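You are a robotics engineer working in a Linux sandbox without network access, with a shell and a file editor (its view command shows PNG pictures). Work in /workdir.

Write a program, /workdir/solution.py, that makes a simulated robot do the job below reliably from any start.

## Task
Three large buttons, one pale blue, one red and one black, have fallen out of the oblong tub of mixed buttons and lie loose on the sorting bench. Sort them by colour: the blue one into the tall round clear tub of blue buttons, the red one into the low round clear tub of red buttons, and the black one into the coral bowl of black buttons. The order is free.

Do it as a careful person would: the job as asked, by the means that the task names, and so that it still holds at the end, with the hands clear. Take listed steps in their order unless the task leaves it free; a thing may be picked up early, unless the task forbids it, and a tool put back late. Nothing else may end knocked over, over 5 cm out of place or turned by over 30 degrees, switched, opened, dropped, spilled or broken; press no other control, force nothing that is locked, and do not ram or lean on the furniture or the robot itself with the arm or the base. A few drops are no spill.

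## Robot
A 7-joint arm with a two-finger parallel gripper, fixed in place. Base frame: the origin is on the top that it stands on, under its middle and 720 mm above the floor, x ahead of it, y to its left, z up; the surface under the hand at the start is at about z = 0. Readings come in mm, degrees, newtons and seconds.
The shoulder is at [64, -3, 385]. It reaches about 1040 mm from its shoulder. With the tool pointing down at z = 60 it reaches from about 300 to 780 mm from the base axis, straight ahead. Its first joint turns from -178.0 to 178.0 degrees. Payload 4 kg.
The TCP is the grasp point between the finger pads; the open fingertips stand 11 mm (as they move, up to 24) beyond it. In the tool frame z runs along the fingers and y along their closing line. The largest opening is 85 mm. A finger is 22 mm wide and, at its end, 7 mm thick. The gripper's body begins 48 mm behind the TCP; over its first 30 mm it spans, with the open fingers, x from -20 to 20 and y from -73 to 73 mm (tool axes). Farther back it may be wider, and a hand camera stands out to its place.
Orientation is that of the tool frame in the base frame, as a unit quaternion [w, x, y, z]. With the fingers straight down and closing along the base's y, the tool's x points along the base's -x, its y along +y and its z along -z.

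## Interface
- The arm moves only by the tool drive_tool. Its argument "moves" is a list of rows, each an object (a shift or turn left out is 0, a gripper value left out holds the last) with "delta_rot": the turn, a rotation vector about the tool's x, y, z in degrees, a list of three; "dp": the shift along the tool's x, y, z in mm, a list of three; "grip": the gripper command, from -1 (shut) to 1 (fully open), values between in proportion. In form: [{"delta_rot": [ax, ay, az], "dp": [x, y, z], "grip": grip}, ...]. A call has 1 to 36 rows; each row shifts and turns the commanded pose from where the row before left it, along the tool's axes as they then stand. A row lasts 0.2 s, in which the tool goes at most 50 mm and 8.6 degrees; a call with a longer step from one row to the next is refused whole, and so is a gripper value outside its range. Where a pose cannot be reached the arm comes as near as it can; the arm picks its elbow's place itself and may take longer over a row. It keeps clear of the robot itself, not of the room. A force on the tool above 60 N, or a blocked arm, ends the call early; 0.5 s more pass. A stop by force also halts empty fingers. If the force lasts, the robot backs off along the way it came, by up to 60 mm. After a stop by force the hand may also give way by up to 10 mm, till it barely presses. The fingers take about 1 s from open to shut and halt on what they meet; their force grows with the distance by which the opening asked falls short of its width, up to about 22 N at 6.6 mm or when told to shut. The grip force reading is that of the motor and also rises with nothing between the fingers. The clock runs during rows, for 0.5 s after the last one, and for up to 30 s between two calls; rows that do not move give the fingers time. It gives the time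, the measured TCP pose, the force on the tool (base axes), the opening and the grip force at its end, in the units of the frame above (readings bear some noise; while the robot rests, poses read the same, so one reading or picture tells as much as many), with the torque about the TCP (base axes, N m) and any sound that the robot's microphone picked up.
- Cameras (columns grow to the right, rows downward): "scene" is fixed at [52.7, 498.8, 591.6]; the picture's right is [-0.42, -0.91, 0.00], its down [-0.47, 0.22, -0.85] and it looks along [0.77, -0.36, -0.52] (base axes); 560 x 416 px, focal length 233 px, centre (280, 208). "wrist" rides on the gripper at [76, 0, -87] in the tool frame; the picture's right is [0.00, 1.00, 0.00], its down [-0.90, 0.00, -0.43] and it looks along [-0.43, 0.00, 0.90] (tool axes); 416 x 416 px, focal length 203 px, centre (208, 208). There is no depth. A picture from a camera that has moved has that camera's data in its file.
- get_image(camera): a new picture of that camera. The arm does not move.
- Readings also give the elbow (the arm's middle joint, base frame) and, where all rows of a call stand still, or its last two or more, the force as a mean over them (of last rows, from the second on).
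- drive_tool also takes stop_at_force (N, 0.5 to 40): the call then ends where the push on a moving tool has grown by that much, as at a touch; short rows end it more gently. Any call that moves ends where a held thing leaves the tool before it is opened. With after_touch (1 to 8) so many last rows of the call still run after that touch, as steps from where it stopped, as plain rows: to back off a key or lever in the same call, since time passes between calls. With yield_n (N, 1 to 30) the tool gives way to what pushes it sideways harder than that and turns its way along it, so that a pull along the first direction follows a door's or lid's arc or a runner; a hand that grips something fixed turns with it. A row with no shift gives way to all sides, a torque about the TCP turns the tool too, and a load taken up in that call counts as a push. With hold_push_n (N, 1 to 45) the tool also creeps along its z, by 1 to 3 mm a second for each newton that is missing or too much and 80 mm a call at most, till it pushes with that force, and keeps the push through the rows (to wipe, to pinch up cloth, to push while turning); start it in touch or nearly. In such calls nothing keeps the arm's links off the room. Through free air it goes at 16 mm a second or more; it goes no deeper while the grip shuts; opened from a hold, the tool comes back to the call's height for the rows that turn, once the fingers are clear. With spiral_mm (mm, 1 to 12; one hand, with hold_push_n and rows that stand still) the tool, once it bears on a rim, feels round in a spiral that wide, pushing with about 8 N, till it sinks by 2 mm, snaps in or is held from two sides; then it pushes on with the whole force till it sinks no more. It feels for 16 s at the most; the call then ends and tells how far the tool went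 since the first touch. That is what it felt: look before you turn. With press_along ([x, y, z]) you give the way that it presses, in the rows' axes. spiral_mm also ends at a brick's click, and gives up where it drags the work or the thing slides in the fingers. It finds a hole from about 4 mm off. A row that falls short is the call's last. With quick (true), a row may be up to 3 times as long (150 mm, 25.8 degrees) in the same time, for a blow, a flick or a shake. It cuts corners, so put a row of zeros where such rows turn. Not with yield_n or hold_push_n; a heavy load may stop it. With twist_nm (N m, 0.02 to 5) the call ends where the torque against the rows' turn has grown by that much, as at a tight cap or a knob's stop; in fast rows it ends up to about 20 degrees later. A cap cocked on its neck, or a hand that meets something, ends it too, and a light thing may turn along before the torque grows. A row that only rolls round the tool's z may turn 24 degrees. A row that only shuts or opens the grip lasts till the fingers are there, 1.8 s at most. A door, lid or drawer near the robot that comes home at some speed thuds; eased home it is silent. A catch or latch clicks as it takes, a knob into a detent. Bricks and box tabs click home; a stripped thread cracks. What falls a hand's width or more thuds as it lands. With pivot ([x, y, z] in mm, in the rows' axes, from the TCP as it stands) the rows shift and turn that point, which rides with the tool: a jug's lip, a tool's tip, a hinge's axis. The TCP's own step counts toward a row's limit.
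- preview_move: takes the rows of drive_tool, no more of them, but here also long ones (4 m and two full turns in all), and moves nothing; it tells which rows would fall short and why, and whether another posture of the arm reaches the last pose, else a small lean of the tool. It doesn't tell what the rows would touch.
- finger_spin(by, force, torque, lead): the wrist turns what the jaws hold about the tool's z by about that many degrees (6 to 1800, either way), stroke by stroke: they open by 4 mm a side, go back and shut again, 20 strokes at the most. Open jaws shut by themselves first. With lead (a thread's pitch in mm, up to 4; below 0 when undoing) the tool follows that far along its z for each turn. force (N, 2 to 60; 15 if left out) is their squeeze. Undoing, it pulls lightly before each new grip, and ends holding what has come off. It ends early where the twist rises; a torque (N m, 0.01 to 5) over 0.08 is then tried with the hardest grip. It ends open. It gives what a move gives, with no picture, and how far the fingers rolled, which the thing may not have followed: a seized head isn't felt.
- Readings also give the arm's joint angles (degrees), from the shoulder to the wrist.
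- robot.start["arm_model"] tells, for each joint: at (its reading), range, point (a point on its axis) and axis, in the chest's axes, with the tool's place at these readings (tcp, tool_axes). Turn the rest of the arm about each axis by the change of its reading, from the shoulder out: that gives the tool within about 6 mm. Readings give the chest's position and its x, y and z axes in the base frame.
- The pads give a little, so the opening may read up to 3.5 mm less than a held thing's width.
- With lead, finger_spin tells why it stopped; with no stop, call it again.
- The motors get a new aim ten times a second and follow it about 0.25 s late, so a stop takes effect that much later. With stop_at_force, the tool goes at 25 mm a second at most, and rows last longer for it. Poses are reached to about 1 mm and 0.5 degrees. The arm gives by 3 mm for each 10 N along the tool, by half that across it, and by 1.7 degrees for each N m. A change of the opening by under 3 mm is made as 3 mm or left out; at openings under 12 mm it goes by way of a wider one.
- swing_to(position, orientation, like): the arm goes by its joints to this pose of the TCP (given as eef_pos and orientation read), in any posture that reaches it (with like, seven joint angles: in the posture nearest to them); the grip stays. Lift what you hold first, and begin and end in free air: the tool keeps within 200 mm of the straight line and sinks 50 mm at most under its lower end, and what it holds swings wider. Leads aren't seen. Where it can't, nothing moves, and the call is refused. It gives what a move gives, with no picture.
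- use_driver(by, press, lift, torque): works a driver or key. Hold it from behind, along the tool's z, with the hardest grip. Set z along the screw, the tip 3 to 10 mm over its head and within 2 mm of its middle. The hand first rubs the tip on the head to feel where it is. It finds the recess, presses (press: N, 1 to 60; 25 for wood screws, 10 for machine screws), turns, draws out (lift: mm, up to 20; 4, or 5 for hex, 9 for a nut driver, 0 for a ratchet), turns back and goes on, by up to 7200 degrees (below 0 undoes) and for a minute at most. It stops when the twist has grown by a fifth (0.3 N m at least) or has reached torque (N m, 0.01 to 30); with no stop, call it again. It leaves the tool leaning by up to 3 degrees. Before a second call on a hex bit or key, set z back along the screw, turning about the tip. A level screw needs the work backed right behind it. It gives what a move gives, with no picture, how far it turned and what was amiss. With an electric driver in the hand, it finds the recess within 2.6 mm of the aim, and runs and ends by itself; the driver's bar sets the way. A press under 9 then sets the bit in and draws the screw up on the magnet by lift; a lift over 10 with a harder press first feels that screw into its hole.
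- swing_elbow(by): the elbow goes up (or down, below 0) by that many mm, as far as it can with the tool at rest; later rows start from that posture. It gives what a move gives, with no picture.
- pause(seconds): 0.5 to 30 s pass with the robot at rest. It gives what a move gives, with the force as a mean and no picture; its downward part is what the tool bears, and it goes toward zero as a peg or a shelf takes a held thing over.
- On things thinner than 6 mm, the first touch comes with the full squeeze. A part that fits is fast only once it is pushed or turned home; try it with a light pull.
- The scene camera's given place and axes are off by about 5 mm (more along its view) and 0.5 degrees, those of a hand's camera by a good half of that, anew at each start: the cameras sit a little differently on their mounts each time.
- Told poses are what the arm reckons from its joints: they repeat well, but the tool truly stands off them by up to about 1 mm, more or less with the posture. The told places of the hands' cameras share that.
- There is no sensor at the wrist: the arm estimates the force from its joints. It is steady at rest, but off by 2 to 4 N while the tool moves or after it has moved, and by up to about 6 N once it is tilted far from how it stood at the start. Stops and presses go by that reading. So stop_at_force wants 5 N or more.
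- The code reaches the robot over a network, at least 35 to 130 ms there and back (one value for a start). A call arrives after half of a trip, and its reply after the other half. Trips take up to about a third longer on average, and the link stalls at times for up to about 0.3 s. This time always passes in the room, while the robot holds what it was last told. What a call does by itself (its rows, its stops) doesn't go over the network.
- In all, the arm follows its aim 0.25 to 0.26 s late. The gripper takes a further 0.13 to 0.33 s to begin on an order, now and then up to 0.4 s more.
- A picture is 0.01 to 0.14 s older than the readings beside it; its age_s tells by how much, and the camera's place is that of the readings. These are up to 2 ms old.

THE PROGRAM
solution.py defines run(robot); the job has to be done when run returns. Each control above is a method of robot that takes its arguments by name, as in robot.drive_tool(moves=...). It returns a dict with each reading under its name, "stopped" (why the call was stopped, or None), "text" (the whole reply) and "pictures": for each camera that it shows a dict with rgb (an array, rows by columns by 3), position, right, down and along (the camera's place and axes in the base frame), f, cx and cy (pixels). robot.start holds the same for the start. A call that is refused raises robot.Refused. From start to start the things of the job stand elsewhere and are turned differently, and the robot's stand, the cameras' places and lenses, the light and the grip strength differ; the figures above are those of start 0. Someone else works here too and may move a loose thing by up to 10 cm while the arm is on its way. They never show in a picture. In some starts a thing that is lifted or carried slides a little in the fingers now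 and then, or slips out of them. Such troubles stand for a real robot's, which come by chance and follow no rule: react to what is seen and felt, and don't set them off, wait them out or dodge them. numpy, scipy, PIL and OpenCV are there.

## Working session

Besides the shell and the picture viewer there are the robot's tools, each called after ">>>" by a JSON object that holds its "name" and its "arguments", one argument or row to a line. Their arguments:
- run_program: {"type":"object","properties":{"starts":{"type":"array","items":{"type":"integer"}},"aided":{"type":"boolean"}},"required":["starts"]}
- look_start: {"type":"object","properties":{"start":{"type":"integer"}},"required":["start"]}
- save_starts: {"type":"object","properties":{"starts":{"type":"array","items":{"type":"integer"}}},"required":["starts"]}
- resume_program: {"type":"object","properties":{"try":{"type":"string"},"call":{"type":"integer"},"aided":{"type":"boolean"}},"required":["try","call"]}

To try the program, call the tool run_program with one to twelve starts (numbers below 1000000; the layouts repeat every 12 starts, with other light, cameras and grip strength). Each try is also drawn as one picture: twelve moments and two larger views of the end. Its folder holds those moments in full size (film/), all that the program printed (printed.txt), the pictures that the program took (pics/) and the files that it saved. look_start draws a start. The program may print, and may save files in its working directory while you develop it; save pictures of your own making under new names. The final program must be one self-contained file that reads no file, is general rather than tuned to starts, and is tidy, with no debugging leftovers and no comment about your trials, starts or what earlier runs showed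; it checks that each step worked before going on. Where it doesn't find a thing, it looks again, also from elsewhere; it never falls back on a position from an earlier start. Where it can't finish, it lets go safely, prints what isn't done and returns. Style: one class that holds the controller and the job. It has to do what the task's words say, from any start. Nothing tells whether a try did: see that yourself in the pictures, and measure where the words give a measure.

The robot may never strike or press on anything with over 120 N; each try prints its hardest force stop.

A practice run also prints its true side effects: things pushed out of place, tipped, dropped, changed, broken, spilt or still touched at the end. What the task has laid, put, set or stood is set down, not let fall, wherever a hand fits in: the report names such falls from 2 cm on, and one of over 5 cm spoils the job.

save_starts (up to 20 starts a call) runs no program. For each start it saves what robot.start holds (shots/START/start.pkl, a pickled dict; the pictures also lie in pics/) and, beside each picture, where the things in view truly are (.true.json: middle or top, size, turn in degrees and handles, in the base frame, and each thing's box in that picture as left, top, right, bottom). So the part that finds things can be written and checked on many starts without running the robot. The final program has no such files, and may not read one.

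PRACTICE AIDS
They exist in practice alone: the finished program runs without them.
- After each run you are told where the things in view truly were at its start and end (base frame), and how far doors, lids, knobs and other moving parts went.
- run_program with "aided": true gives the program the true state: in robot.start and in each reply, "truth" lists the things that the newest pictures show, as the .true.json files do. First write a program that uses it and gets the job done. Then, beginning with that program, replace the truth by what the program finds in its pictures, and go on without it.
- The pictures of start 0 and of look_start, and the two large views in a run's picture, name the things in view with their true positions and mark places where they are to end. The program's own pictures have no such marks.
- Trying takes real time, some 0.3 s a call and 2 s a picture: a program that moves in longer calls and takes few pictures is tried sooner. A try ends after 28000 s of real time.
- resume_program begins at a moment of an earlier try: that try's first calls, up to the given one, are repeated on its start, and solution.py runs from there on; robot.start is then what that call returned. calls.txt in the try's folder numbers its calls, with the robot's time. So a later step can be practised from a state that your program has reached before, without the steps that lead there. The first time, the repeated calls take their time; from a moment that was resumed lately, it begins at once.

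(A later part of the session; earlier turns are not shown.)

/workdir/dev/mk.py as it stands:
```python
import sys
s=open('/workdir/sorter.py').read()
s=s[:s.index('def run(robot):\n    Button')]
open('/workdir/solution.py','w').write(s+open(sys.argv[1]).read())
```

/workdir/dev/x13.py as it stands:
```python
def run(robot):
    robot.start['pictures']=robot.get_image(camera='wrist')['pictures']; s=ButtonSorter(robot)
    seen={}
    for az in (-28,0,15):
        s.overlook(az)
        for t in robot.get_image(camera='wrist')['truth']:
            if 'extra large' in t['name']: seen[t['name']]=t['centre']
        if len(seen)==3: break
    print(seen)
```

>>> {"name": "run_program", "arguments": {
  "starts": [5004,5005,5006,5007,5008,5009,5010,5011,5012,5013,5014,5015]
}}

```text
start 5004: the program ran to its end; ended at 197 s after 99 calls; force stops 0; side effects: none; picture: runs/041_start5004/film.png
truly, at the start (base frame, mm): extra large blue button middle [537.0, 401.0, 2.0], turned -155.0 degrees; tall clear tub middle [607.0, 28.0, 53.0], turned -135.0 degrees; extra large red button middle [332.0, 233.0, 2.0], turned -135.0 degrees; low clear tub middle [510.0, -90.0, 30.0], turned -135.0 degrees; extra large black button middle [399.0, 228.0, 2.0], turned -37.0 degrees; coral bowl middle [391.0, -194.0, 43.0], turned -135.0 degrees; small clear bag middle [554.0, -193.0, 7.0]; lilac paper scrap middle [580.0, -141.0, 4.0], its own corners [[584.0, -132.0, 4.0], [570.0, -140.0, 4.0], [576.0, -150.0, 4.0], [590.0, -142.0, 4.0]], 100% lying open; cut-out letter middle [504.0, -299.0, 6.0], its own corners [[515.0, -280.0, 7.0], [486.0, -286.0, 4.0], [492.0, -318.0, 4.0], [521.0, -312.0, 7.0]], 100% lying open; black roll tail middle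 [668.0, -275.0, 40.0], its own corners [[661.0, -254.0, 50.0], [693.0, -263.0, 6.0], [691.0, -252.0, 28.0], [651.0, -258.0, 73.0]], 19% lying open; white sticker roll middle [624.0, -288.0, 17.0], turned -135.0 degrees; letter backing sheet middle [439.0, -328.0, 5.0], its own corners [[494.0, -289.0, 5.0], [372.0, -318.0, 4.0], [383.0, -366.0, 4.0], [505.0, -338.0, 5.0]], 100% lying open; black sticker roll middle [674.0, -263.0, 17.0], turned -135.0 degrees; torn-off sticker strip middle [617.0, -347.0, 18.0], its own corners [[611.0, -337.0, 4.0], [696.0, -315.0, 4.0], [696.0, -315.0, 31.0], [611.0, -337.0, 31.0]], 15% lying open; brown roll tail middle [725.0, -214.0, 40.0], its own corners [[728.0, -248.0, 6.0], [701.0, -212.0, 50.0], [699.0, -202.0, 73.0], [719.0, -253.0, 29.0]], 20% lying open; brown sticker roll middle [710.0, -228.0, 18.0], turned -115.0 degrees
truly, at the end (base frame, mm): extra large blue button middle [600.0, 26.0, 12.0], turned 167.0 degrees; tall clear tub middle [607.0, 28.0, 53.0], turned -135.0 degrees; extra large red button middle [514.0, -85.0, 14.0], turned -150.0 degrees; low clear tub middle [510.0, -90.0, 30.0], turned -135.0 degrees; coral bowl middle [391.0, -194.0, 43.0], turned -135.0 degrees; oblong clear tub middle [382.0, 30.0, 34.0], turned -137.0 degrees; yellow paper scrap middle [542.0, 126.0, 4.0], its own corners [[538.0, 135.0, 4.0], [534.0, 120.0, 4.0], [546.0, 117.0, 4.0], [550.0, 132.0, 4.0]], 100% lying open; lilac paper scrap middle [580.0, -141.0, 4.0], its own corners [[584.0, -132.0, 4.0], [570.0, -140.0, 4.0], [576.0, -150.0, 4.0], [590.0, -142.0, 4.0]], 100% lying open; pale grey paper scrap middle [623.0, -173.0, 4.0], its own corners [[619.0, -165.0, 4.0], [615.0, -179.0, 4.0], [627.0, -182.0, 4.0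], [631.0, -168.0, 4.0]], 100% lying open; small clear bag middle [554.0, -193.0, 7.0]; peach lid middle [580.0, 238.0, 12.0], turned -135.0 degrees; black ink brochure middle [719.0, 152.0, 5.0], its own corners [[697.0, 297.0, 4.0], [573.0, 142.0, 4.0], [741.0, 8.0, 5.0], [865.0, 163.0, 5.0]], 100% lying open; brown roll tail middle [725.0, -214.0, 40.0], its own corners [[728.0, -248.0, 6.0], [701.0, -212.0, 50.0], [699.0, -202.0, 73.0], [719.0, -253.0, 29.0]], 20% lying open; lemon paper scrap middle [687.0, -182.0, 4.0], its own corners [[683.0, -173.0, 4.0], [677.0, -181.0, 4.0], [692.0, -191.0, 4.0], [698.0, -183.0, 4.0]], 100% lying open; yellow paper strip middle [705.0, 179.0, 7.0], its own corners [[726.0, 188.0, 6.0], [682.0, 174.0, 7.0], [683.0, 170.0, 7.0], [727.0, 183.0, 5.0]], 100% lying open; spiral notebook cover middle [752.0, -131.0, 11.0], turned to -0.0 degrees (shut 0.0, open 178.0)
truly, parts that move: spiral notebook cover turns from 0 (shut) to 178 (open) degrees: -0 at the start, -0 to -0 on the way, -0 at the end
gripped the blue button at [537. 401.]
set it down in the tall tub
gripped the red button at [332. 233.]
set it down in the low tub
gripped the black button at [398. 228.]
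set it down in the coral bowl
blue button: in the tall tub
red button: in the low tub
black button: in the coral bowl

start 5005: the program ran to its end; ended at 231 s after 115 calls; force stops 0; side effects: none; picture: runs/041_start5005/film.png
truly, at the start (base frame, mm): extra large blue button middle [564.0, 348.0, 2.0], turned -38.0 degrees; tall clear tub middle [677.0, 28.0, 53.0], turned -135.0 degrees; extra large red button middle [431.0, 224.0, 2.0], turned 173.0 degrees; low clear tub middle [581.0, -90.0, 30.0], turned -135.0 degrees; extra large black button middle [496.0, 233.0, 2.0], turned 180.0 degrees; coral bowl middle [462.0, -194.0, 43.0], turned -135.0 degrees; peach lid middle [650.0, 238.0, 12.0], turned -135.0 degrees; yellow paper scrap middle [613.0, 126.0, 4.0], its own corners [[609.0, 135.0, 4.0], [605.0, 120.0, 4.0], [617.0, 117.0, 4.0], [621.0, 132.0, 4.0]], 100% lying open; oblong clear tub middle [453.0, 30.0, 34.0], turned -137.0 degrees; yellow paper scrap middle [629.0, 90.0, 4.0], its own corners [[633.0, 98.0, 4.0], [620.0, 92.0, 4.0], [625.0, 81.0, 4.0], [638.0, 88.0, 4.0]], 100% lying open; black ink brochure middle [790.0, 152.0, 5.0], its own corners [[767.0, 297.0, 4.0], [644.0, 142.0, 4.0], [812.0, 8.0, 5.0], [936.0, 163.0, 5.0]], 100% lying open
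truly, at the end (base frame, mm): extra large blue button middle [676.0, 27.0, 13.0], turned 36.0 degrees; tall clear tub middle [677.0, 28.0, 53.0], turned -135.0 degrees; extra large red button middle [581.0, -85.0, 14.0], turned 128.0 degrees; low clear tub middle [581.0, -90.0, 30.0], turned -135.0 degrees; extra large black button middle [449.0, -185.0, 32.0], turned -44.0 degrees; coral bowl middle [462.0, -194.0, 43.0], turned -135.0 degrees; oblong clear tub middle [453.0, 30.0, 34.0], turned -137.0 degrees; small blue button middle [678.0, 56.0, 12.0], turned -100.0 degrees; small blue button middle [685.0, 0.0, 9.0], turned -70.0 degrees; small blue button middle [698.0, 36.0, 12.0], turned -82.0 degrees; small blue button middle [702.0, 22.0, 12.0], turned -130.0 degrees; small blue button middle [695.0, 52.0, 12.0], turned -107.0 degrees; small blue button middle [698.0, -2.0, 9.0], turned -61.0 degrees; yellow paper scrap middle [613.0, 126.0, 4.0], its own corners [[609.0, 135.0, 4.0], [605.0, 120.0, 4.0], [617.0, 117.0, 4.0], [621.0, 132.0, 4.0]], 100% lying open; small blue button middle [708.0, 8.0, 9.0], turned -134.0 degrees; small blue button middle [712.0, 33.0, 12.0], turned -114.0 degrees
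truly, parts that move: spiral notebook cover turns from 0 (shut) to 178 (open) degrees: -0 at the start, -0 to -0 on the way, -0 at the end; small catalogue cover turns from 0 (shut) to 178 (open) degrees: -0 at the start, -0 to -0 on the way, -0 at the end
gripped the blue button at [563. 349.]
lost it near [563. 348.]; looking for it
gripped the blue button at [565. 437.]
set it down in the tall tub
gripped the red button at [431. 224.]
set it down in the low tub
gripped the black button at [495. 234.]
set it down in the coral bowl
blue button: in the tall tub
red button: in the low tub
black button: in the coral bowl

start 5006: the program ran to its end; ended at 204 s after 99 calls; force stops 0; side effects: none; picture: runs/041_start5006/film.png
truly, at the start (base frame, mm): tall clear tub middle [677.0, 28.0, 53.0], turned -135.0 degrees; low clear tub middle [581.0, -90.0, 30.0], turned -135.0 degrees; extra large black button middle [578.0, 198.0, 6.0], turned 9.0 degrees; coral bowl middle [462.0, -194.0, 43.0], turned -135.0 degrees; small clear bag middle [625.0, -193.0, 7.0]; cut-out letter middle [574.0, -299.0, 6.0], its own corners [[586.0, -280.0, 7.0], [557.0, -286.0, 4.0], [563.0, -318.0, 4.0], [592.0, -312.0, 7.0]], 100% lying open; letter backing sheet middle [509.0, -328.0, 5.0], its own corners [[564.0, -289.0, 5.0], [443.0, -318.0, 4.0], [454.0, -366.0, 4.0], [576.0, -338.0, 5.0]], 100% lying open; white sticker roll middle [694.0, -288.0, 17.0], turned -135.0 degrees; black roll tail middle [739.0, -275.0, 40.0], its own corners [[731.0, -254.0, 50.0], [764.0, -263.0, 6.0], [761.0, -252.0, 28.0], [721.0, -258.0, 73.0]], 19% lying open; oblong clear tub middle [453.0, 30.0, 34.0], turned -137.0 degrees; torn-off sticker strip middle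 [688.0, -347.0, 18.0], its own corners [[681.0, -337.0, 4.0], [767.0, -315.0, 4.0], [767.0, -315.0, 31.0], [681.0, -337.0, 31.0]], 15% lying open; cut-out transfer middle [292.0, -165.0, 5.0], its own corners [[290.0, -129.0, 4.0], [256.0, -164.0, 6.0], [306.0, -188.0, 4.0], [314.0, -179.0, 4.0]], 100% lying open; black sticker roll middle [744.0, -263.0, 17.0], turned -135.0 degrees; pointed transfer offcut middle [266.0, -210.0, 4.0], its own corners [[262.0, -192.0, 4.0], [262.0, -192.0, 4.0], [265.0, -226.0, 4.0], [282.0, -214.0, 4.0]], 100% lying open; sticker backing scrap middle [639.0, -409.0, 5.0], its own corners [[640.0, -385.0, 4.0], [616.0, -417.0, 4.0], [637.0, -433.0, 4.0], [661.0, -401.0, 4.0]], 100% lying open; yellow note middle [307.0, -361.0, 6.0], its own corners [[291.0, -325.0, 5.0], [271.0, -377.0, 8.0], [323.0, -397.0, 9.0], [343.0, -345.0, 7.0]], 100% lying open
truly, at the end (base frame, mm): extra large blue button middle [678.0, 29.0, 14.0], turned 35.0 degrees; tall clear tub middle [677.0, 28.0, 53.0], turned -135.0 degrees; extra large red button middle [576.0, -84.0, 12.0], turned 99.0 degrees; low clear tub middle [581.0, -90.0, 30.0], turned -135.0 degrees; extra large black button middle [459.0, -199.0, 31.0], turned 66.0 degrees; coral bowl middle [462.0, -194.0, 43.0], turned -135.0 degrees; oblong clear tub middle [453.0, 30.0, 34.0], turned -137.0 degrees; small blue button middle [678.0, 56.0, 12.0], turned -100.0 degrees; small blue button middle [675.0, 69.0, 12.0], turned -69.0 degrees; small blue button middle [698.0, 36.0, 12.0], turned -82.0 degrees; small blue button middle [702.0, 22.0, 12.0], turned -130.0 degrees; small blue button middle [695.0, 52.0, 12.0], turned -107.0 degrees; small blue button middle [689.0, 67.0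, 12.0], turned -54.0 degrees; yellow paper scrap middle [613.0, 126.0, 4.0], its own corners [[609.0, 135.0, 4.0], [605.0, 120.0, 4.0], [617.0, 117.0, 4.0], [621.0, 132.0, 4.0]], 100% lying open; small blue button middle [708.0, 8.0, 9.0], turned -134.0 degrees; small blue button middle [712.0, 33.0, 12.0], turned -114.0 degrees
truly, parts that move: small catalogue cover turns from 0 (shut) to 178 (open) degrees: -0 at the start, -0 to -0 on the way, -0 at the end; spiral notebook cover turns from 0 (shut) to 178 (open) degrees: -0 at the start, -0 to -0 on the way, -0 at the end
gripped the blue button at [547. 308.]
set it down in the tall tub
gripped the red button at [437. 206.]
set it down in the low tub
gripped the black button at [579. 198.]
set it down in the coral bowl
blue button: in the tall tub
red button: in the low tub
black button: in the coral bowl

start 5007: the program ran to its end; ended at 201 s after 100 calls; force stops 0; side effects: none; picture: runs/041_start5007/film.png
truly, at the start (base frame, mm): extra large blue button middle [426.0, 372.0, 2.0], turned -82.0 degrees; tall clear tub middle [677.0, 28.0, 53.0], turned -135.0 degrees; extra large red button middle [377.0, 293.0, 2.0], turned 14.0 degrees; low clear tub middle [581.0, -91.0, 30.0], turned -135.0 degrees; extra large black button middle [501.0, 274.0, 2.0], turned 70.0 degrees; coral bowl middle [462.0, -194.0, 43.0], turned -135.0 degrees; oblong clear tub middle [453.0, 30.0, 34.0], turned -137.0 degrees; small clear bag middle [625.0, -193.0, 7.0]
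truly, at the end (base frame, mm): extra large blue button middle [673.0, 26.0, 12.0], turned -167.0 degrees; tall clear tub middle [677.0, 28.0, 53.0], turned -135.0 degrees; extra large red button middle [609.0, -74.0, 13.0], turned -88.0 degrees; low clear tub middle [581.0, -91.0, 30.0], turned -135.0 degrees; extra large black button middle [460.0, -197.0, 31.0], turned -119.0 degrees; coral bowl middle [462.0, -194.0, 43.0], turned -135.0 degrees; oblong clear tub middle [453.0, 30.0, 34.0], turned -137.0 degrees; small blue button middle [671.0, 5.0, 9.0], turned -124.0 degrees; small blue button middle [678.0, 56.0, 12.0], turned -100.0 degrees; small blue button middle [698.0, 35.0, 12.0], turned -82.0 degrees; small blue button middle [702.0, 22.0, 12.0], turned -130.0 degrees; small blue button middle [689.0, 67.0, 12.0], turned -54.0 degrees; small blue button middle [698.0, -3.0, 9.0], turned -61.0 degrees; yellow paper scrap middle [613.0, 126.0, 4.0], its own corners [[609.0, 135.0, 4.0], [605.0, 120.0, 4.0], [617.0, 117.0, 4.0], [621.0, 131.0, 4.0]], 100% lying open; small blue button middle [712.0, 33.0, 12.0], turned -114.0 degrees; small blue button middle [710.0, 48.0, 12.0], turned -53.0 degrees
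truly, parts that move: spiral notebook cover turns from 0 (shut) to 178 (open) degrees: -0 at the start, -0 to -0 on the way, -0 at the end; small catalogue cover turns from 0 (shut) to 178 (open) degrees: -0 at the start, -0 to -0 on the way, -0 at the end
gripped the blue button at [426. 372.]
set it down in the tall tub
gripped the red button at [377. 293.]
set it down in the low tub
gripped the black button at [500. 274.]
set it down in the coral bowl
blue button: in the tall tub
red button: in the low tub
black button: in the coral bowl

start 5008: the program ran to its end; ended at 198 s after 99 calls; force stops 0; side effects: none; picture: runs/041_start5008/film.png
truly, at the start (base frame, mm): extra large blue button middle [498.0, 386.0, 2.0], turned 149.0 degrees; tall clear tub middle [607.0, 28.0, 53.0], turned -135.0 degrees; extra large red button middle [351.0, 190.0, 2.0], turned -146.0 degrees; low clear tub middle [510.0, -91.0, 30.0], turned -135.0 degrees; extra large black button middle [414.0, 232.0, 2.0], turned 130.0 degrees; coral bowl middle [391.0, -194.0, 43.0], turned -135.0 degrees
truly, at the end (base frame, mm): extra large blue button middle [597.0, 26.0, 12.0], turned 104.0 degrees; tall clear tub middle [607.0, 28.0, 53.0], turned -135.0 degrees; extra large red button middle [509.0, -88.0, 13.0], turned -138.0 degrees; low clear tub middle [510.0, -91.0, 30.0], turned -135.0 degrees; coral bowl middle [391.0, -194.0, 43.0], turned -135.0 degrees; small blue button middle [628.0, -3.0, 9.0], turned -61.0 degrees; small blue button middle [639.0, 48.0, 12.0], turned -53.0 degrees; oblong clear tub middle [382.0, 30.0, 34.0], turned -137.0 degrees; yellow paper scrap middle [542.0, 126.0, 4.0], its own corners [[538.0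, 135.0, 4.0], [535.0, 120.0, 4.0], [546.0, 117.0, 4.0], [550.0, 131.0, 4.0]], 100% lying open; lilac paper scrap middle [580.0, -141.0, 4.0], its own corners [[584.0, -132.0, 4.0], [570.0, -140.0, 4.0], [576.0, -150.0, 4.0], [590.0, -142.0, 4.0]], 100% lying open; small clear bag middle [554.0, -193.0, 7.0]; pale grey paper scrap middle [623.0, -174.0, 4.0], its own corners [[619.0, -165.0, 4.0], [615.0, -179.0, 4.0], [627.0, -182.0, 4.0], [631.0, -168.0, 4.0]], 100% lying open; peach lid middle [580.0, 238.0, 12.0], turned -135.0 degrees; black ink brochure middle [719.0, 152.0, 5.0], its own corners [[697.0, 296.0, 4.0], [573.0, 142.0, 4.0], [741.0, 8.0, 5.0], [865.0, 162.0, 5.0]], 100% lying open; brown roll tail middle [725.0, -214.0, 40.0], its own corners [[728.0, -248.0, 6.0], [701.0, -212.0, 50.0], [699.0, -202.0, 73.0], [719.0, -254.0, 29.0]], 20% lying open; lemon paper scrap middle [687.0, -182.0, 4.0], its own corners [[683.0, -173.0, 4.0], [677.0, -181.0, 4.0], [692.0, -192.0, 4.0], [698.0, -183.0, 4.0]], 100% lying open
truly, parts that move: spiral notebook cover turns from 0 (shut) to 178 (open) degrees: -0 at the start, -0 to -0 on the way, -0 at the end
gripped the blue button at [498. 385.]
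set it down in the tall tub
gripped the red button at [352. 189.]
set it down in the low tub
gripped the black button at [414. 231.]
set it down in the coral bowl
blue button: in the tall tub
red button: in the low tub
black button: in the coral bowl

start 5009: the program ran to its end; ended at 207 s after 99 calls; force stops 0; side effects: none; picture: runs/041_start5009/film.png
truly, at the start (base frame, mm): extra large blue button middle [476.0, 424.0, 2.0], turned 91.0 degrees; tall clear tub middle [677.0, 28.0, 53.0], turned -135.0 degrees; extra large red button middle [370.0, 279.0, 2.0], turned -4.0 degrees; low clear tub middle [581.0, -91.0, 30.0], turned -135.0 degrees; extra large black button middle [515.0, 290.0, 2.0], turned -138.0 degrees; coral bowl middle [462.0, -194.0, 43.0], turned -135.0 degrees; oblong clear tub middle [453.0, 30.0, 34.0], turned -137.0 degrees; peach lid middle [651.0, 238.0, 12.0], turned -135.0 degrees
truly, at the end (base frame, mm): extra large blue button middle [679.0, 29.0, 14.0], turned 47.0 degrees; tall clear tub middle [677.0, 28.0, 53.0], turned -135.0 degrees; extra large red button middle [583.0, -86.0, 13.0], turned -98.0 degrees; low clear tub middle [581.0, -91.0, 30.0], turned -135.0 degrees; extra large black button middle [457.0, -196.0, 32.0], turned -79.0 degrees; coral bowl middle [462.0, -194.0, 43.0], turned -135.0 degrees; oblong clear tub middle [453.0, 30.0, 34.0], turned -137.0 degrees; small blue button middle [659.0, 46.0, 9.0], turned -79.0 degrees; small blue button middle [685.0, 0.0, 9.0], turned -70.0 degrees; small blue button middle [675.0, 69.0, 12.0], turned -69.0 degrees; small blue button middle [695.0, 52.0, 12.0], turned -107.0 degrees; small blue button middle [698.0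, -3.0, 9.0], turned -61.0 degrees; small blue button middle [689.0, 67.0, 12.0], turned -54.0 degrees; yellow paper scrap middle [613.0, 126.0, 4.0], its own corners [[609.0, 135.0, 4.0], [605.0, 120.0, 4.0], [617.0, 117.0, 4.0], [621.0, 131.0, 4.0]], 100% lying open; small blue button middle [705.0, 63.0, 12.0], turned -95.0 degrees; small blue button middle [724.0, 44.0, 9.0], turned -79.0 degrees
truly, parts that move: spiral notebook cover turns from 0 (shut) to 178 (open) degrees: -0 at the start, -0 to -0 on the way, -0 at the end
gripped the blue button at [475. 424.]
set it down in the tall tub
gripped the red button at [369. 279.]
set it down in the low tub
gripped the black button at [514. 291.]
set it down in the coral bowl
blue button: in the tall tub
red button: in the low tub
black button: in the coral bowl

start 5010: the program ran to its end; ended at 202 s after 99 calls; force stops 0; side effects: none; picture: runs/041_start5010/film.png
truly, at the start (base frame, mm): tall clear tub middle [501.0, 59.0, 45.0], turned 0.0 degrees; low clear tub middle [654.0, 75.0, 22.0], turned 0.0 degrees; extra large black button middle [445.0, -193.0, -2.0], turned -27.0 degrees; coral bowl middle [811.0, 64.0, 35.0], turned 0.0 degrees; small blue button middle [522.0, 71.0, 1.0], turned 11.0 degrees; small blue button middle [516.0, 84.0, 1.0], turned 65.0 degrees; small blue button middle [488.0, 80.0, 4.0], turned 5.0 degrees; small blue button middle [508.0, 72.0, 1.0], turned 85.0 degrees; small blue button middle [508.0, 96.0, 1.0], turned 74.0 degrees; small blue button middle [501.0, 83.0, 1.0], turned 57.0 degrees; small blue button middle [489.0, 54.0, 4.0], turned 18.0 degrees; small blue button middle [481.0, 94.0, 4.0], turned 83.0 degrees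; small blue button middle [481.0, 69.0, 4.0], turned 53.0 degrees; small blue button middle [501.0, 59.0, 1.0], turned 62.0 degrees; small blue button middle [494.0, 71.0, 1.0], turned 77.0 degrees; small blue button middle [494.0, 95.0, 1.0], turned 1.0 degrees
truly, at the end (base frame, mm): extra large blue button middle [508.0, 55.0, 4.0], turned 158.0 degrees; tall clear tub middle [501.0, 59.0, 45.0], turned 0.0 degrees; extra large red button middle [648.0, 73.0, 6.0], turned 64.0 degrees; low clear tub middle [654.0, 75.0, 22.0], turned 0.0 degrees; extra large black button middle [824.0, 63.0, 23.0], turned 99.0 degrees; coral bowl middle [811.0, 64.0, 35.0], turned 0.0 degrees; oblong clear tub middle [659.0, -101.0, 26.0], turned -2.0 degrees; yellow paper scrap middle [478.0, -56.0, -4.0], its own corners [[474.0, -64.0, -4.0], [487.0, -57.0, -4.0], [481.0, -47.0, -4.0], [468.0, -54.0, -4.0]], 100% lying open; lilac paper scrap middle [640.0, 159.0, -4.0], its own corners [[631.0, 156.0, -4.0], [646.0, 152.0, -4.0], [649.0, 163.0, -4.0], [634.0, 167.0, -4.0]], 100% lying open; peach lid middle [372.0, -108.0, 4.0], turned 0.0 degrees; yellow paper strip middle [325.0, 22.0, -1.0], its own corners [[304.0, 30.0, -2.0], [344.0, 9.0, -1.0], [347.0, 13.0, -1.0], [306.0, 35.0, -3.0]], 100% lying open; black ink brochure middle [334.0, 51.0, -3.0], its own corners [[248.0, -67.0, -4.0], [444.0, -45.0, -4.0], [420.0, 169.0, -3.0], [224.0, 147.0, -3.0]], 100% lying open; small clear bag middle [695.0, 178.0, -1.0]; pale grey paper scrap middle [632.0, 213.0, -4.0], its own corners [[629.0, 205.0, -4.0], [641.0, 212.0, -4.0], [635.0, 222.0, -4.0], [623.0, 215.0, -4.0]], 100% lying open
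truly, parts that move: spiral notebook cover turns from 0 (shut) to 178 (open) degrees: -0 at the start, -0 to -0 on the way, -0 at the end
gripped the blue button at [ 327. -332.]
set it down in the tall tub
gripped the red button at [ 541. -365.]
set it down in the low tub
gripped the black button at [ 445. -192.]
set it down in the coral bowl
blue button: in the tall tub
red button: in the low tub
black button: in the coral bowl

start 5011: the program ran to its end; ended at 201 s after 99 calls; force stops 0; side effects: none; picture: runs/041_start5011/film.png
truly, at the start (base frame, mm): extra large blue button middle [546.0, 375.0, 2.0], turned 148.0 degrees; tall clear tub middle [642.0, 64.0, 53.0], turned -135.0 degrees; extra large red button middle [327.0, 346.0, 2.0], turned -119.0 degrees; low clear tub middle [545.0, -55.0, 30.0], turned -135.0 degrees; extra large black button middle [466.0, 274.0, 2.0], turned 101.0 degrees; coral bowl middle [427.0, -159.0, 43.0], turned -135.0 degrees; oblong clear tub middle [417.0, 65.0, 34.0], turned -137.0 degrees; peach lid middle [615.0, 273.0, 12.0], turned -135.0 degrees
truly, at the end (base frame, mm): extra large blue button middle [643.0, 64.0, 14.0], turned 110.0 degrees; tall clear tub middle [642.0, 64.0, 53.0], turned -135.0 degrees; extra large red button middle [547.0, -50.0, 14.0], turned -86.0 degrees; low clear tub middle [545.0, -55.0, 30.0], turned -135.0 degrees; extra large black button middle [423.0, -155.0, 32.0], turned 164.0 degrees; coral bowl middle [427.0, -159.0, 43.0], turned -135.0 degrees; oblong clear tub middle [417.0, 65.0, 34.0], turned -137.0 degrees; small blue button middle [673.0, 43.0, 9.0], turned -134.0 degrees; small blue button middle [660.0, 87.0, 12.0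], turned -107.0 degrees; small blue button middle [681.0, 53.0, 12.0], turned -52.0 degrees; lilac paper scrap middle [615.0, -105.0, 4.0], its own corners [[619.0, -96.0, 4.0], [605.0, -104.0, 4.0], [611.0, -115.0, 4.0], [625.0, -107.0, 4.0]], 100% lying open; small blue button middle [674.0, 83.0, 12.0], turned -53.0 degrees; yellow paper scrap middle [593.0, 125.0, 4.0], its own corners [[598.0, 134.0, 4.0], [584.0, 127.0, 4.0], [589.0, 117.0, 4.0], [603.0, 123.0, 4.0]], 100% lying open; small blue button middle [670.0, 98.0, 12.0], turned -95.0 degrees; small blue button middle [688.0, 79.0, 9.0], turned -79.0 degrees; small clear bag middle [589.0, -158.0, 7.0]
truly, parts that move: spiral notebook cover turns from 0 (shut) to 178 (open) degrees: -0 at the start, -0 to -0 on the way, -0 at the end; small catalogue cover turns from 0 (shut) to 178 (open) degrees: -0 at the start, -0 to -0 on the way, -0 at the end
gripped the blue button at [546. 375.]
set it down in the tall tub
gripped the red button at [327. 345.]
set it down in the low tub
gripped the black button at [465. 274.]
set it down in the coral bowl
blue button: in the tall tub
red button: in the low tub
black button: in the coral bowl

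start 5012: the program ran to its end; ended at 305 s after 148 calls; force stops 0; side effects: none; picture: runs/041_start5012/film.png
truly, at the start (base frame, mm): extra large blue button middle [541.0, 429.0, 2.0], turned 15.0 degrees; tall clear tub middle [677.0, 28.0, 53.0], turned -135.0 degrees; extra large red button middle [390.0, 274.0, 2.0], turned 118.0 degrees; low clear tub middle [581.0, -90.0, 30.0], turned -135.0 degrees; extra large black button middle [494.0, 228.0, 2.0], turned -97.0 degrees; coral bowl middle [462.0, -194.0, 43.0], turned -135.0 degrees; small clear bag middle [625.0, -193.0, 7.0]; oblong clear tub middle [453.0, 30.0, 34.0], turned -137.0 degrees; lilac paper scrap middle [650.0, -141.0, 4.0], its own corners [[654.0, -132.0, 4.0], [640.0, -140.0, 4.0], [646.0, -150.0, 4.0], [660.0, -142.0, 4.0]], 100% lying open; cut-out letter middle [574.0, -299.0, 6.0], its own corners [[586.0, -280.0, 7.0], [557.0, -286.0, 4.0], [563.0, -318.0, 4.0], [592.0, -312.0, 7.0]], 100% lying open; letter backing sheet middle [509.0, -328.0, 5.0], its own corners [[564.0, -289.0, 5.0], [443.0, -318.0, 4.0], [454.0, -366.0, 4.0], [576.0, -338.0, 5.0]], 100% lying open; black roll tail middle [739.0, -275.0, 40.0], its own corners [[731.0, -254.0, 50.0], [764.0, -263.0, 6.0], [761.0, -252.0, 28.0], [721.0, -258.0, 73.0]], 19% lying open; white sticker roll middle [694.0, -288.0, 17.0], turned -135.0 degrees; yellow paper scrap middle [629.0, 90.0, 4.0], its own corners [[633.0, 98.0, 4.0], [620.0, 92.0, 4.0], [625.0, 81.0, 4.0], [638.0, 88.0, 4.0]], 100% lying open; brown roll tail middle [796.0, -214.0, 40.0], its own corners [[799.0, -248.0, 6.0], [771.0, -212.0, 50.0], [770.0, -202.0, 73.0], [790.0, -253.0, 29.0]], 20% lying open; black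 sticker roll middle [744.0, -263.0, 17.0], turned -135.0 degrees
truly, at the end (base frame, mm): extra large blue button middle [715.0, -1.0, 12.0], turned 162.0 degrees; tall clear tub middle [677.0, 28.0, 53.0], turned -135.0 degrees; extra large red button middle [577.0, -81.0, 14.0], turned 49.0 degrees; low clear tub middle [581.0, -90.0, 30.0], turned -135.0 degrees; extra large black button middle [426.0, -168.0, 27.0], turned 51.0 degrees; coral bowl middle [462.0, -194.0, 43.0], turned -135.0 degrees; oblong clear tub middle [453.0, 30.0, 34.0], turned -137.0 degrees; small blue button middle [671.0, 5.0, 9.0], turned -124.0 degrees; small blue button middle [678.0, 56.0, 12.0], turned -100.0 degrees; small blue button middle [675.0, 69.0, 12.0], turned -69.0 degrees; small blue button middle [698.0, 36.0, 12.0], turned -81.0 degrees; small blue button middle [702.0, 23.0, 12.0], turned -129.0 degrees; small blue button middle [695.0, 52.0, 12.0], turned -107.0 degrees; small blue button middle [689.0, 67.0, 12.0], turned -54.0 degrees; small blue button middle [698.0, -3.0, 9.0], turned -60.0 degrees; yellow paper scrap middle [613.0, 126.0, 4.0], its own corners [[609.0, 135.0, 4.0], [605.0, 120.0, 4.0], [617.0, 117.0, 4.0], [621.0, 132.0, 4.0]], 100% lying open
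truly, parts that move: large catalogue cover turns from 0 (shut) to 178 (open) degrees: -0 at the start, -0 to -0 on the way, -0 at the end; small catalogue cover turns from 0 (shut) to 178 (open) degrees: -0 at the start, -0 to -0 on the way, -0 at the end; spiral notebook cover turns from 0 (shut) to 178 (open) degrees: -0 at the start, -0 to -0 on the way, -0 at the end
gripped the blue button at [540. 429.]
lost it near [623. 138.]; looking for it
gripped the blue button at [562. 126.]
lost it near [677.  28.]; looking for it
it fell over the tall tub and lies nowhere round it
gripped the red button at [390. 275.]
lost it near [ 639. -248.]; looking for it
gripped the red button at [ 617. -273.]
set it down in the low tub
gripped the black button at [493. 228.]
lost it near [ 417. -172.]; looking for it
it fell over the coral bowl and lies nowhere round it
blue button: in the tall tub
red button: in the low tub
black button: in the coral bowl

start 5013: the program ran to its end; ended at 257 s after 126 calls; force stops 0; side effects: none; picture: runs/041_start5013/film.png
truly, at the start (base frame, mm): extra large blue button middle [531.0, 431.0, 2.0], turned -151.0 degrees; tall clear tub middle [677.0, 99.0, 53.0], turned -135.0 degrees; extra large red button middle [356.0, 383.0, 2.0], turned -79.0 degrees; low clear tub middle [581.0, -20.0, 30.0], turned -135.0 degrees; extra large black button middle [502.0, 305.0, 2.0], turned -78.0 degrees; coral bowl middle [462.0, -123.0, 43.0], turned -135.0 degrees; oblong clear tub middle [453.0, 100.0, 34.0], turned -137.0 degrees; peach lid middle [650.0, 308.0, 12.0], turned -135.0 degrees
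truly, at the end (base frame, mm): tall clear tub middle [677.0, 99.0, 53.0], turned -135.0 degrees; extra large red button middle [589.0, -24.0, 13.0], turned -67.0 degrees; low clear tub middle [581.0, -20.0, 30.0], turned -135.0 degrees; extra large black button middle [448.0, -102.0, 28.0], turned 105.0 degrees; coral bowl middle [462.0, -123.0, 43.0], turned -135.0 degrees; oblong clear tub middle [453.0, 100.0, 34.0], turned -137.0 degrees; lilac paper scrap middle [650.0, -70.0, 4.0], its own corners [[654.0, -61.0, 4.0], [640.0, -69.0, 4.0], [646.0, -79.0, 4.0], [660.0, -71.0, 4.0]], 100% lying open; small blue button middle [671.0, 76.0, 9.0], turned -124.0 degrees; small clear bag middle [625.0, -122.0, 7.0]; small blue button middle [685.0, 71.0, 9.0], turned -70.0 degrees; small blue button middle [677.0, 99.0, 9.0], turned -73.0 degrees; small blue button middle [694.0, 82.0, 9.0], turned -78.0 degrees; small blue button middle [683.0, 111.0, 12.0], turned -117.0 degrees; small blue button middle [691.0, 95.0, 9.0], turned -58.0 degrees; small blue button middle [702.0, 93.0, 12.0], turned -130.0 degrees; small blue button middle [678.0, 127.0, 12.0], turned -100.0 degrees
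truly, parts that move: small catalogue cover turns from 0 (shut) to 178 (open) degrees: -0 at the start, -0 to -0 on the way, -0 at the end; spiral notebook cover turns from 0 (shut) to 178 (open) degrees: -0 at the start, -0 to -0 on the way, -0 at the end; large catalogue cover turns from 0 (shut) to 178 (open) degrees: -0 at the start, -0 to -0 on the way, -0 at the end
gripped the blue button at [531. 431.]
lost it near [678. 100.]; looking for it
it fell over the tall tub and lies nowhere round it
gripped the red button at [356. 383.]
lost it near [257.  52.]; looking for it
gripped the red button at [244.  83.]
set it down in the low tub
gripped the black button at [501. 306.]
set it down in the coral bowl
blue button: in the tall tub
red button: in the low tub
black button: in the coral bowl

start 5014: the program ran to its end; ended at 202 s after 100 calls; force stops 0; side effects: none; picture: runs/041_start5014/film.png
truly, at the start (base frame, mm): extra large blue button middle [509.0, 371.0, 2.0], turned -37.0 degrees; tall clear tub middle [677.0, 28.0, 53.0], turned -135.0 degrees; extra large red button middle [379.0, 235.0, 2.0], turned -9.0 degrees; low clear tub middle [581.0, -90.0, 30.0], turned -135.0 degrees; extra large black button middle [465.0, 233.0, 2.0], turned 92.0 degrees; coral bowl middle [462.0, -194.0, 43.0], turned -135.0 degrees; oblong clear tub middle [453.0, 30.0, 34.0], turned -137.0 degrees
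truly, at the end (base frame, mm): extra large blue button middle [677.0, 29.0, 14.0], turned -71.0 degrees; tall clear tub middle [677.0, 28.0, 53.0], turned -135.0 degrees; extra large red button middle [582.0, -84.0, 14.0], turned -71.0 degrees; low clear tub middle [581.0, -90.0, 30.0], turned -135.0 degrees; extra large black button middle [458.0, -193.0, 31.0], turned -98.0 degrees; coral bowl middle [462.0, -194.0, 43.0], turned -135.0 degrees; oblong clear tub middle [453.0, 30.0, 34.0], turned -137.0 degrees; small blue button middle [685.0, 0.0, 9.0], turned -70.0 degrees; small blue button middle [698.0, 36.0, 12.0], turned -82.0 degrees; small blue button middle [702.0, 22.0, 12.0], turned -130.0 degrees; small blue button middle [689.0, 67.0, 12.0], turned -54.0 degrees; yellow paper scrap middle [613.0, 126.0, 4.0], its own corners [[609.0, 135.0, 4.0], [605.0, 120.0, 4.0], [617.0, 117.0, 4.0], [621.0, 132.0, 4.0]], 100% lying open; small blue button middle [708.0, 8.0, 9.0], turned -134.0 degrees; small blue button middle [712.0, 33.0, 12.0], turned -114.0 degrees; small blue button middle [710.0, 48.0, 12.0], turned -53.0 degrees; small blue button middle [705.0, 63.0, 12.0], turned -95.0 degrees
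truly, parts that move: spiral notebook cover turns from 0 (shut) to 178 (open) degrees: -0 at the start, -0 to -0 on the way, -0 at the end; small catalogue cover turns from 0 (shut) to 178 (open) degrees: -0 at the start, -0 to -0 on the way, -0 at the end
gripped the blue button at [509. 371.]
set it down in the tall tub
gripped the red button at [379. 235.]
set it down in the low tub
gripped the black button at [465. 234.]
set it down in the coral bowl
blue button: in the tall tub
red button: in the low tub
black button: in the coral bowl

start 5015: the program ran to its end; ended at 206 s after 103 calls; force stops 0; side effects: none; picture: runs/041_start5015/film.png
truly, at the start (base frame, mm): extra large blue button middle [445.0, 377.0, 2.0], turned -118.0 degrees; tall clear tub middle [642.0, -7.0, 53.0], turned -135.0 degrees; extra large red button middle [319.0, 274.0, 2.0], turned -159.0 degrees; low clear tub middle [545.0, -126.0, 30.0], turned -135.0 degrees; extra large black button middle [508.0, 245.0, 2.0], turned -46.0 degrees; coral bowl middle [427.0, -229.0, 43.0], turned -135.0 degrees; peach lid middle [615.0, 202.0, 12.0], turned -135.0 degrees; yellow paper scrap middle [578.0, 91.0, 4.0], its own corners [[574.0, 99.0, 4.0], [570.0, 85.0, 4.0], [581.0, 82.0, 4.0], [585.0, 96.0, 4.0]], 100% lying open; yellow paper scrap middle [593.0, 54.0, 4.0], its own corners [[598.0, 63.0, 4.0], [584.0, 57.0, 4.0], [589.0, 46.0, 4.0], [603.0, 52.0, 4.0]], 100% lying open; oblong clear tub middle [417.0, -6.0, 34.0], turned -137.0 degrees; yellow paper strip middle [740.0, 143.0, 7.0], its own corners [[761.0, 153.0, 6.0], [717.0, 139.0, 7.0], [719.0, 134.0, 7.0], [763.0, 148.0, 5.0]], 100% lying open; black ink brochure middle [754.0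, 117.0, 5.0], its own corners [[732.0, 261.0, 4.0], [609.0, 107.0, 4.0], [777.0, -28.0, 5.0], [900.0, 127.0, 5.0]], 100% lying open; size chart middle [817.0, 82.0, 4.0], its own corners [[791.0, 262.0, 4.0], [639.0, 118.0, 4.0], [844.0, -98.0, 4.0], [996.0, 47.0, 4.0]], 100% lying open
truly, at the end (base frame, mm): extra large blue button middle [642.0, -7.0, 14.0], turned -168.0 degrees; tall clear tub middle [642.0, -7.0, 53.0], turned -135.0 degrees; extra large red button middle [548.0, -120.0, 14.0], turned 134.0 degrees; low clear tub middle [545.0, -126.0, 30.0], turned -135.0 degrees; extra large black button middle [428.0, -230.0, 31.0], turned 6.0 degrees; coral bowl middle [427.0, -229.0, 43.0], turned -135.0 degrees; oblong clear tub middle [417.0, -6.0, 34.0], turned -137.0 degrees; small blue button middle [663.0, 0.0, 12.0], turned -82.0 degrees; small blue button middle [666.0, -13.0, 12.0], turned -130.0 degrees; yellow paper scrap middle [578.0, 91.0, 4.0], its own corners [[574.0, 99.0, 4.0], [570.0, 85.0, 4.0], [581.0, 82.0, 4.0], [585.0, 96.0, 4.0]], 100% lying open; small blue button middle [674.0, 13.0, 12.0], turned -53.0 degrees; small blue button middle [663.0, -38.0, 9.0], turned -61.0 degrees; small blue button middle [681.0, -17.0, 12.0], turned -52.0 degrees; small blue button middle [688.0, 9.0, 9.0], turned -79.0 degrees; lilac paper scrap middle [615.0, -176.0, 4.0], its own corners [[619.0, -167.0, 4.0], [605.0, -175.0, 4.0], [611.0, -185.0, 4.0], [625.0, -177.0, 4.0]], 100% lying open; peach lid middle [615.0, 202.0, 12.0], turned -135.0 degrees
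truly, parts that move: spiral notebook cover turns from 0 (shut) to 178 (open) degrees: -0 at the start, -0 to -0 on the way, -0 at the end
gripped the blue button at [446. 376.]
set it down in the tall tub
gripped the red button at [319. 273.]
set it down in the low tub
gripped the black button at [509. 244.]
set it down in the coral bowl
blue button: in the tall tub
red button: in the low tub
black button: in the coral bowl
```

```bash
cd /workdir && for s in 5004 5008 5013; do tail -1 runs/041_start$s/calls.txt; done && python3 dev/mk.py dev/x13.py
```

```text
99 196.7 s get_image
99 197.8 s get_image
126 257.4 s get_image
```

>>> {"name": "resume_program", "arguments": {
  "try": "041_start5013",
  "call": 126,
  "aided": true
}}

```text
start 5013: the program ran to its end; ended at 264 s after 7 calls; force stops 0; side effects: none; picture: runs/042_start5013/film.png
truly, at the start (base frame, mm): extra large blue button middle [531.0, 431.0, 2.0], turned -151.0 degrees; tall clear tub middle [677.0, 99.0, 53.0], turned -135.0 degrees; extra large red button middle [356.0, 383.0, 2.0], turned -79.0 degrees; low clear tub middle [581.0, -20.0, 30.0], turned -135.0 degrees; extra large black button middle [502.0, 305.0, 2.0], turned -78.0 degrees; coral bowl middle [462.0, -123.0, 43.0], turned -135.0 degrees; oblong clear tub middle [453.0, 100.0, 34.0], turned -137.0 degrees; peach lid middle [650.0, 308.0, 12.0], turned -135.0 degrees
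truly, at the end (base frame, mm): tall clear tub middle [677.0, 99.0, 53.0], turned -135.0 degrees; extra large red button middle [589.0, -24.0, 13.0], turned -67.0 degrees; low clear tub middle [581.0, -20.0, 30.0], turned -135.0 degrees; extra large black button middle [448.0, -102.0, 28.0], turned 105.0 degrees; coral bowl middle [462.0, -123.0, 43.0], turned -135.0 degrees; oblong clear tub middle [453.0, 100.0, 34.0], turned -137.0 degrees; yellow paper scrap middle [629.0, 161.0, 4.0], its own corners [[633.0, 169.0, 4.0], [619.0, 163.0, 4.0], [625.0, 152.0, 4.0], [638.0, 158.0, 4.0]], 100% lying open; yellow paper scrap middle [613.0, 197.0, 4.0], its own corners [[609.0, 205.0, 4.0], [605.0, 191.0, 4.0], [617.0, 188.0, 4.0], [621.0, 202.0, 4.0]], 100% lying open; small blue button middle [659.0, 116.0, 9.0], turned -79.0 degrees; small blue button middle [683.0, 111.0, 12.0], turned -117.0 degrees; small blue button middle [677.0, 99.0, 9.0], turned -73.0 degrees; small blue button middle [671.0, 76.0, 9.0], turned -124.0 degrees; small blue button middle [689.0, 137.0, 12.0], turned -54.0 degrees; small blue button middle [681.0, 85.0, 9.0], turned -50.0 degrees; small blue button middle [695.0, 123.0, 12.0], turned -107.0 degrees; small blue button middle [698.0, 106.0, 12.0], turned -82.0 degrees
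truly, parts that move: small catalogue cover turns from 0 (shut) to 178 (open) degrees: -0 at the start, -0 to -0 on the way, -0 at the end; spiral notebook cover turns from 0 (shut) to 178 (open) degrees: -0 at the start, -0 to -0 on the way, -0 at the end; large catalogue cover turns from 0 (shut) to 178 (open) degrees: -0 at the start, -0 to -0 on the way, -0 at the end
{'extra large red button': [589.0, -24.0, 13.0], 'extra large black button': [448.0, -102.0, 28.0]}
```

>>> {"name": "resume_program", "arguments": {
  "try": "041_start5004",
  "call": 99,
  "aided": true
}}

```text
start 5004: the program ran to its end; ended at 199 s after 3 calls; force stops 0; side effects: none; picture: runs/043_start5004/film.png
truly, at the start (base frame, mm): extra large blue button middle [537.0, 401.0, 2.0], turned -155.0 degrees; tall clear tub middle [607.0, 28.0, 53.0], turned -135.0 degrees; extra large red button middle [332.0, 233.0, 2.0], turned -135.0 degrees; low clear tub middle [510.0, -90.0, 30.0], turned -135.0 degrees; extra large black button middle [399.0, 228.0, 2.0], turned -37.0 degrees; coral bowl middle [391.0, -194.0, 43.0], turned -135.0 degrees; small clear bag middle [554.0, -193.0, 7.0]; lilac paper scrap middle [580.0, -141.0, 4.0], its own corners [[584.0, -132.0, 4.0], [570.0, -140.0, 4.0], [576.0, -150.0, 4.0], [590.0, -142.0, 4.0]], 100% lying open; cut-out letter middle [504.0, -299.0, 6.0], its own corners [[515.0, -280.0, 7.0], [486.0, -286.0, 4.0], [492.0, -318.0, 4.0], [521.0, -312.0, 7.0]], 100% lying open; black roll tail middle [668.0, -275.0, 40.0], its own corners [[661.0, -254.0, 50.0], [693.0, -263.0, 6.0], [691.0, -252.0, 28.0], [651.0, -258.0, 73.0]], 19% lying open; white sticker roll middle [624.0, -288.0, 17.0], turned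 -135.0 degrees; letter backing sheet middle [439.0, -328.0, 5.0], its own corners [[494.0, -289.0, 5.0], [372.0, -318.0, 4.0], [383.0, -366.0, 4.0], [505.0, -338.0, 5.0]], 100% lying open; black sticker roll middle [674.0, -263.0, 17.0], turned -135.0 degrees; torn-off sticker strip middle [617.0, -347.0, 18.0], its own corners [[611.0, -337.0, 4.0], [696.0, -315.0, 4.0], [696.0, -315.0, 31.0], [611.0, -337.0, 31.0]], 15% lying open; brown roll tail middle [725.0, -214.0, 40.0], its own corners [[728.0, -248.0, 6.0], [701.0, -212.0, 50.0], [699.0, -202.0, 73.0], [719.0, -253.0, 29.0]], 20% lying open; brown sticker roll middle [710.0, -228.0, 18.0], turned -115.0 degrees
truly, at the end (base frame, mm): extra large blue button middle [600.0, 26.0, 12.0], turned 167.0 degrees; tall clear tub middle [607.0, 28.0, 53.0], turned -135.0 degrees; extra large red button middle [514.0, -85.0, 14.0], turned -150.0 degrees; low clear tub middle [510.0, -90.0, 30.0], turned -135.0 degrees; extra large black button middle [389.0, -190.0, 31.0], turned 8.0 degrees; coral bowl middle [391.0, -194.0, 43.0], turned -135.0 degrees; small clear bag middle [554.0, -193.0, 7.0]; cut-out letter middle [504.0, -299.0, 6.0], its own corners [[515.0, -280.0, 7.0], [486.0, -286.0, 4.0], [492.0, -318.0, 4.0], [521.0, -312.0, 7.0]], 100% lying open; black roll tail middle [668.0, -275.0, 40.0], its own corners [[661.0, -254.0, 50.0], [693.0, -263.0, 6.0], [691.0, -252.0, 28.0], [651.0, -258.0, 73.0]], 19% lying open; white sticker roll middle [624.0, -288.0, 17.0], turned -135.0 degrees; letter backing sheet middle [439.0, -328.0, 5.0], its own corners [[494.0, -289.0, 5.0], [372.0, -318.0, 4.0], [383.0, -366.0, 4.0], [505.0, -338.0, 5.0]], 100% lying open; lilac paper scrap middle [580.0, -141.0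, 4.0], its own corners [[584.0, -132.0, 4.0], [570.0, -140.0, 4.0], [576.0, -150.0, 4.0], [590.0, -142.0, 4.0]], 100% lying open; torn-off sticker strip middle [617.0, -347.0, 18.0], its own corners [[611.0, -337.0, 4.0], [696.0, -315.0, 4.0], [696.0, -315.0, 31.0], [611.0, -337.0, 31.0]], 15% lying open; pale grey paper scrap middle [623.0, -173.0, 4.0], its own corners [[619.0, -165.0, 4.0], [615.0, -179.0, 4.0], [627.0, -182.0, 4.0], [631.0, -168.0, 4.0]], 100% lying open; black sticker roll middle [674.0, -263.0, 17.0], turned -135.0 degrees; brown roll tail middle [725.0, -214.0, 40.0], its own corners [[728.0, -248.0, 6.0], [701.0, -212.0, 50.0], [699.0, -202.0, 73.0], [719.0, -253.0, 29.0]], 20% lying open
truly, parts that move: spiral notebook cover turns from 0 (shut) to 178 (open) degrees: -0 at the start, -0 to -0 on the way, -0 at the end
{'extra large blue button': [600.0, 26.0, 12.0], 'extra large red button': [514.0, -85.0, 14.0], 'extra large black button': [389.0, -190.0, 31.0]}
```

>>> {"name": "resume_program", "arguments": {
  "try": "041_start5008",
  "call": 99,
  "aided": true
}}

```text
start 5008: the program ran to its end; ended at 200 s after 3 calls; force stops 0; side effects: none; picture: runs/044_start5008/film.png
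truly, at the start (base frame, mm): extra large blue button middle [498.0, 386.0, 2.0], turned 149.0 degrees; tall clear tub middle [607.0, 28.0, 53.0], turned -135.0 degrees; extra large red button middle [351.0, 190.0, 2.0], turned -146.0 degrees; low clear tub middle [510.0, -91.0, 30.0], turned -135.0 degrees; extra large black button middle [414.0, 232.0, 2.0], turned 130.0 degrees; coral bowl middle [391.0, -194.0, 43.0], turned -135.0 degrees
truly, at the end (base frame, mm): extra large blue button middle [597.0, 26.0, 12.0], turned 104.0 degrees; tall clear tub middle [607.0, 28.0, 53.0], turned -135.0 degrees; extra large red button middle [509.0, -88.0, 13.0], turned -138.0 degrees; low clear tub middle [510.0, -91.0, 30.0], turned -135.0 degrees; extra large black button middle [386.0, -196.0, 32.0], turned -178.0 degrees; coral bowl middle [391.0, -194.0, 43.0], turned -135.0 degrees; small clear bag middle [554.0, -193.0, 7.0]; cut-out letter middle [504.0, -299.0, 6.0], its own corners [[515.0, -280.0, 7.0], [486.0, -286.0, 4.0], [492.0, -318.0, 4.0], [521.0, -312.0, 7.0]], 100% lying open; black roll tail middle [668.0, -275.0, 40.0], its own corners [[661.0, -255.0, 50.0], [693.0, -263.0, 6.0], [691.0, -252.0, 28.0], [651.0, -258.0, 73.0]], 19% lying open; white sticker roll middle [624.0, -288.0, 17.0], turned -135.0 degrees; letter backing sheet middle [438.0, -328.0, 5.0], its own corners [[494.0, -290.0, 5.0], [372.0, -318.0, 4.0], [383.0, -366.0, 4.0], [505.0, -338.0, 5.0]], 100% lying open; lilac paper scrap middle [580.0, -141.0, 4.0], its own corners [[584.0, -132.0, 4.0], [570.0, -140.0, 4.0], [576.0, -150.0, 4.0], [590.0, -142.0, 4.0]], 100% lying open; torn-off sticker strip middle [617.0, -347.0, 18.0], its own corners [[611.0, -337.0, 4.0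], [696.0, -315.0, 4.0], [696.0, -315.0, 31.0], [611.0, -337.0, 31.0]], 15% lying open; pale grey paper scrap middle [623.0, -174.0, 4.0], its own corners [[619.0, -165.0, 4.0], [615.0, -179.0, 4.0], [627.0, -182.0, 4.0], [631.0, -168.0, 4.0]], 100% lying open; black sticker roll middle [674.0, -263.0, 17.0], turned -135.0 degrees; brown roll tail middle [725.0, -214.0, 40.0], its own corners [[728.0, -248.0, 6.0], [701.0, -212.0, 50.0], [699.0, -202.0, 73.0], [719.0, -254.0, 29.0]], 20% lying open
truly, parts that move: spiral notebook cover turns from 0 (shut) to 178 (open) degrees: -0 at the start, -0 to -0 on the way, -0 at the end
{'extra large blue button': [597.0, 26.0, 12.0], 'extra large red button': [509.0, -88.0, 13.0], 'extra large black button': [386.0, -196.0, 32.0]}
```

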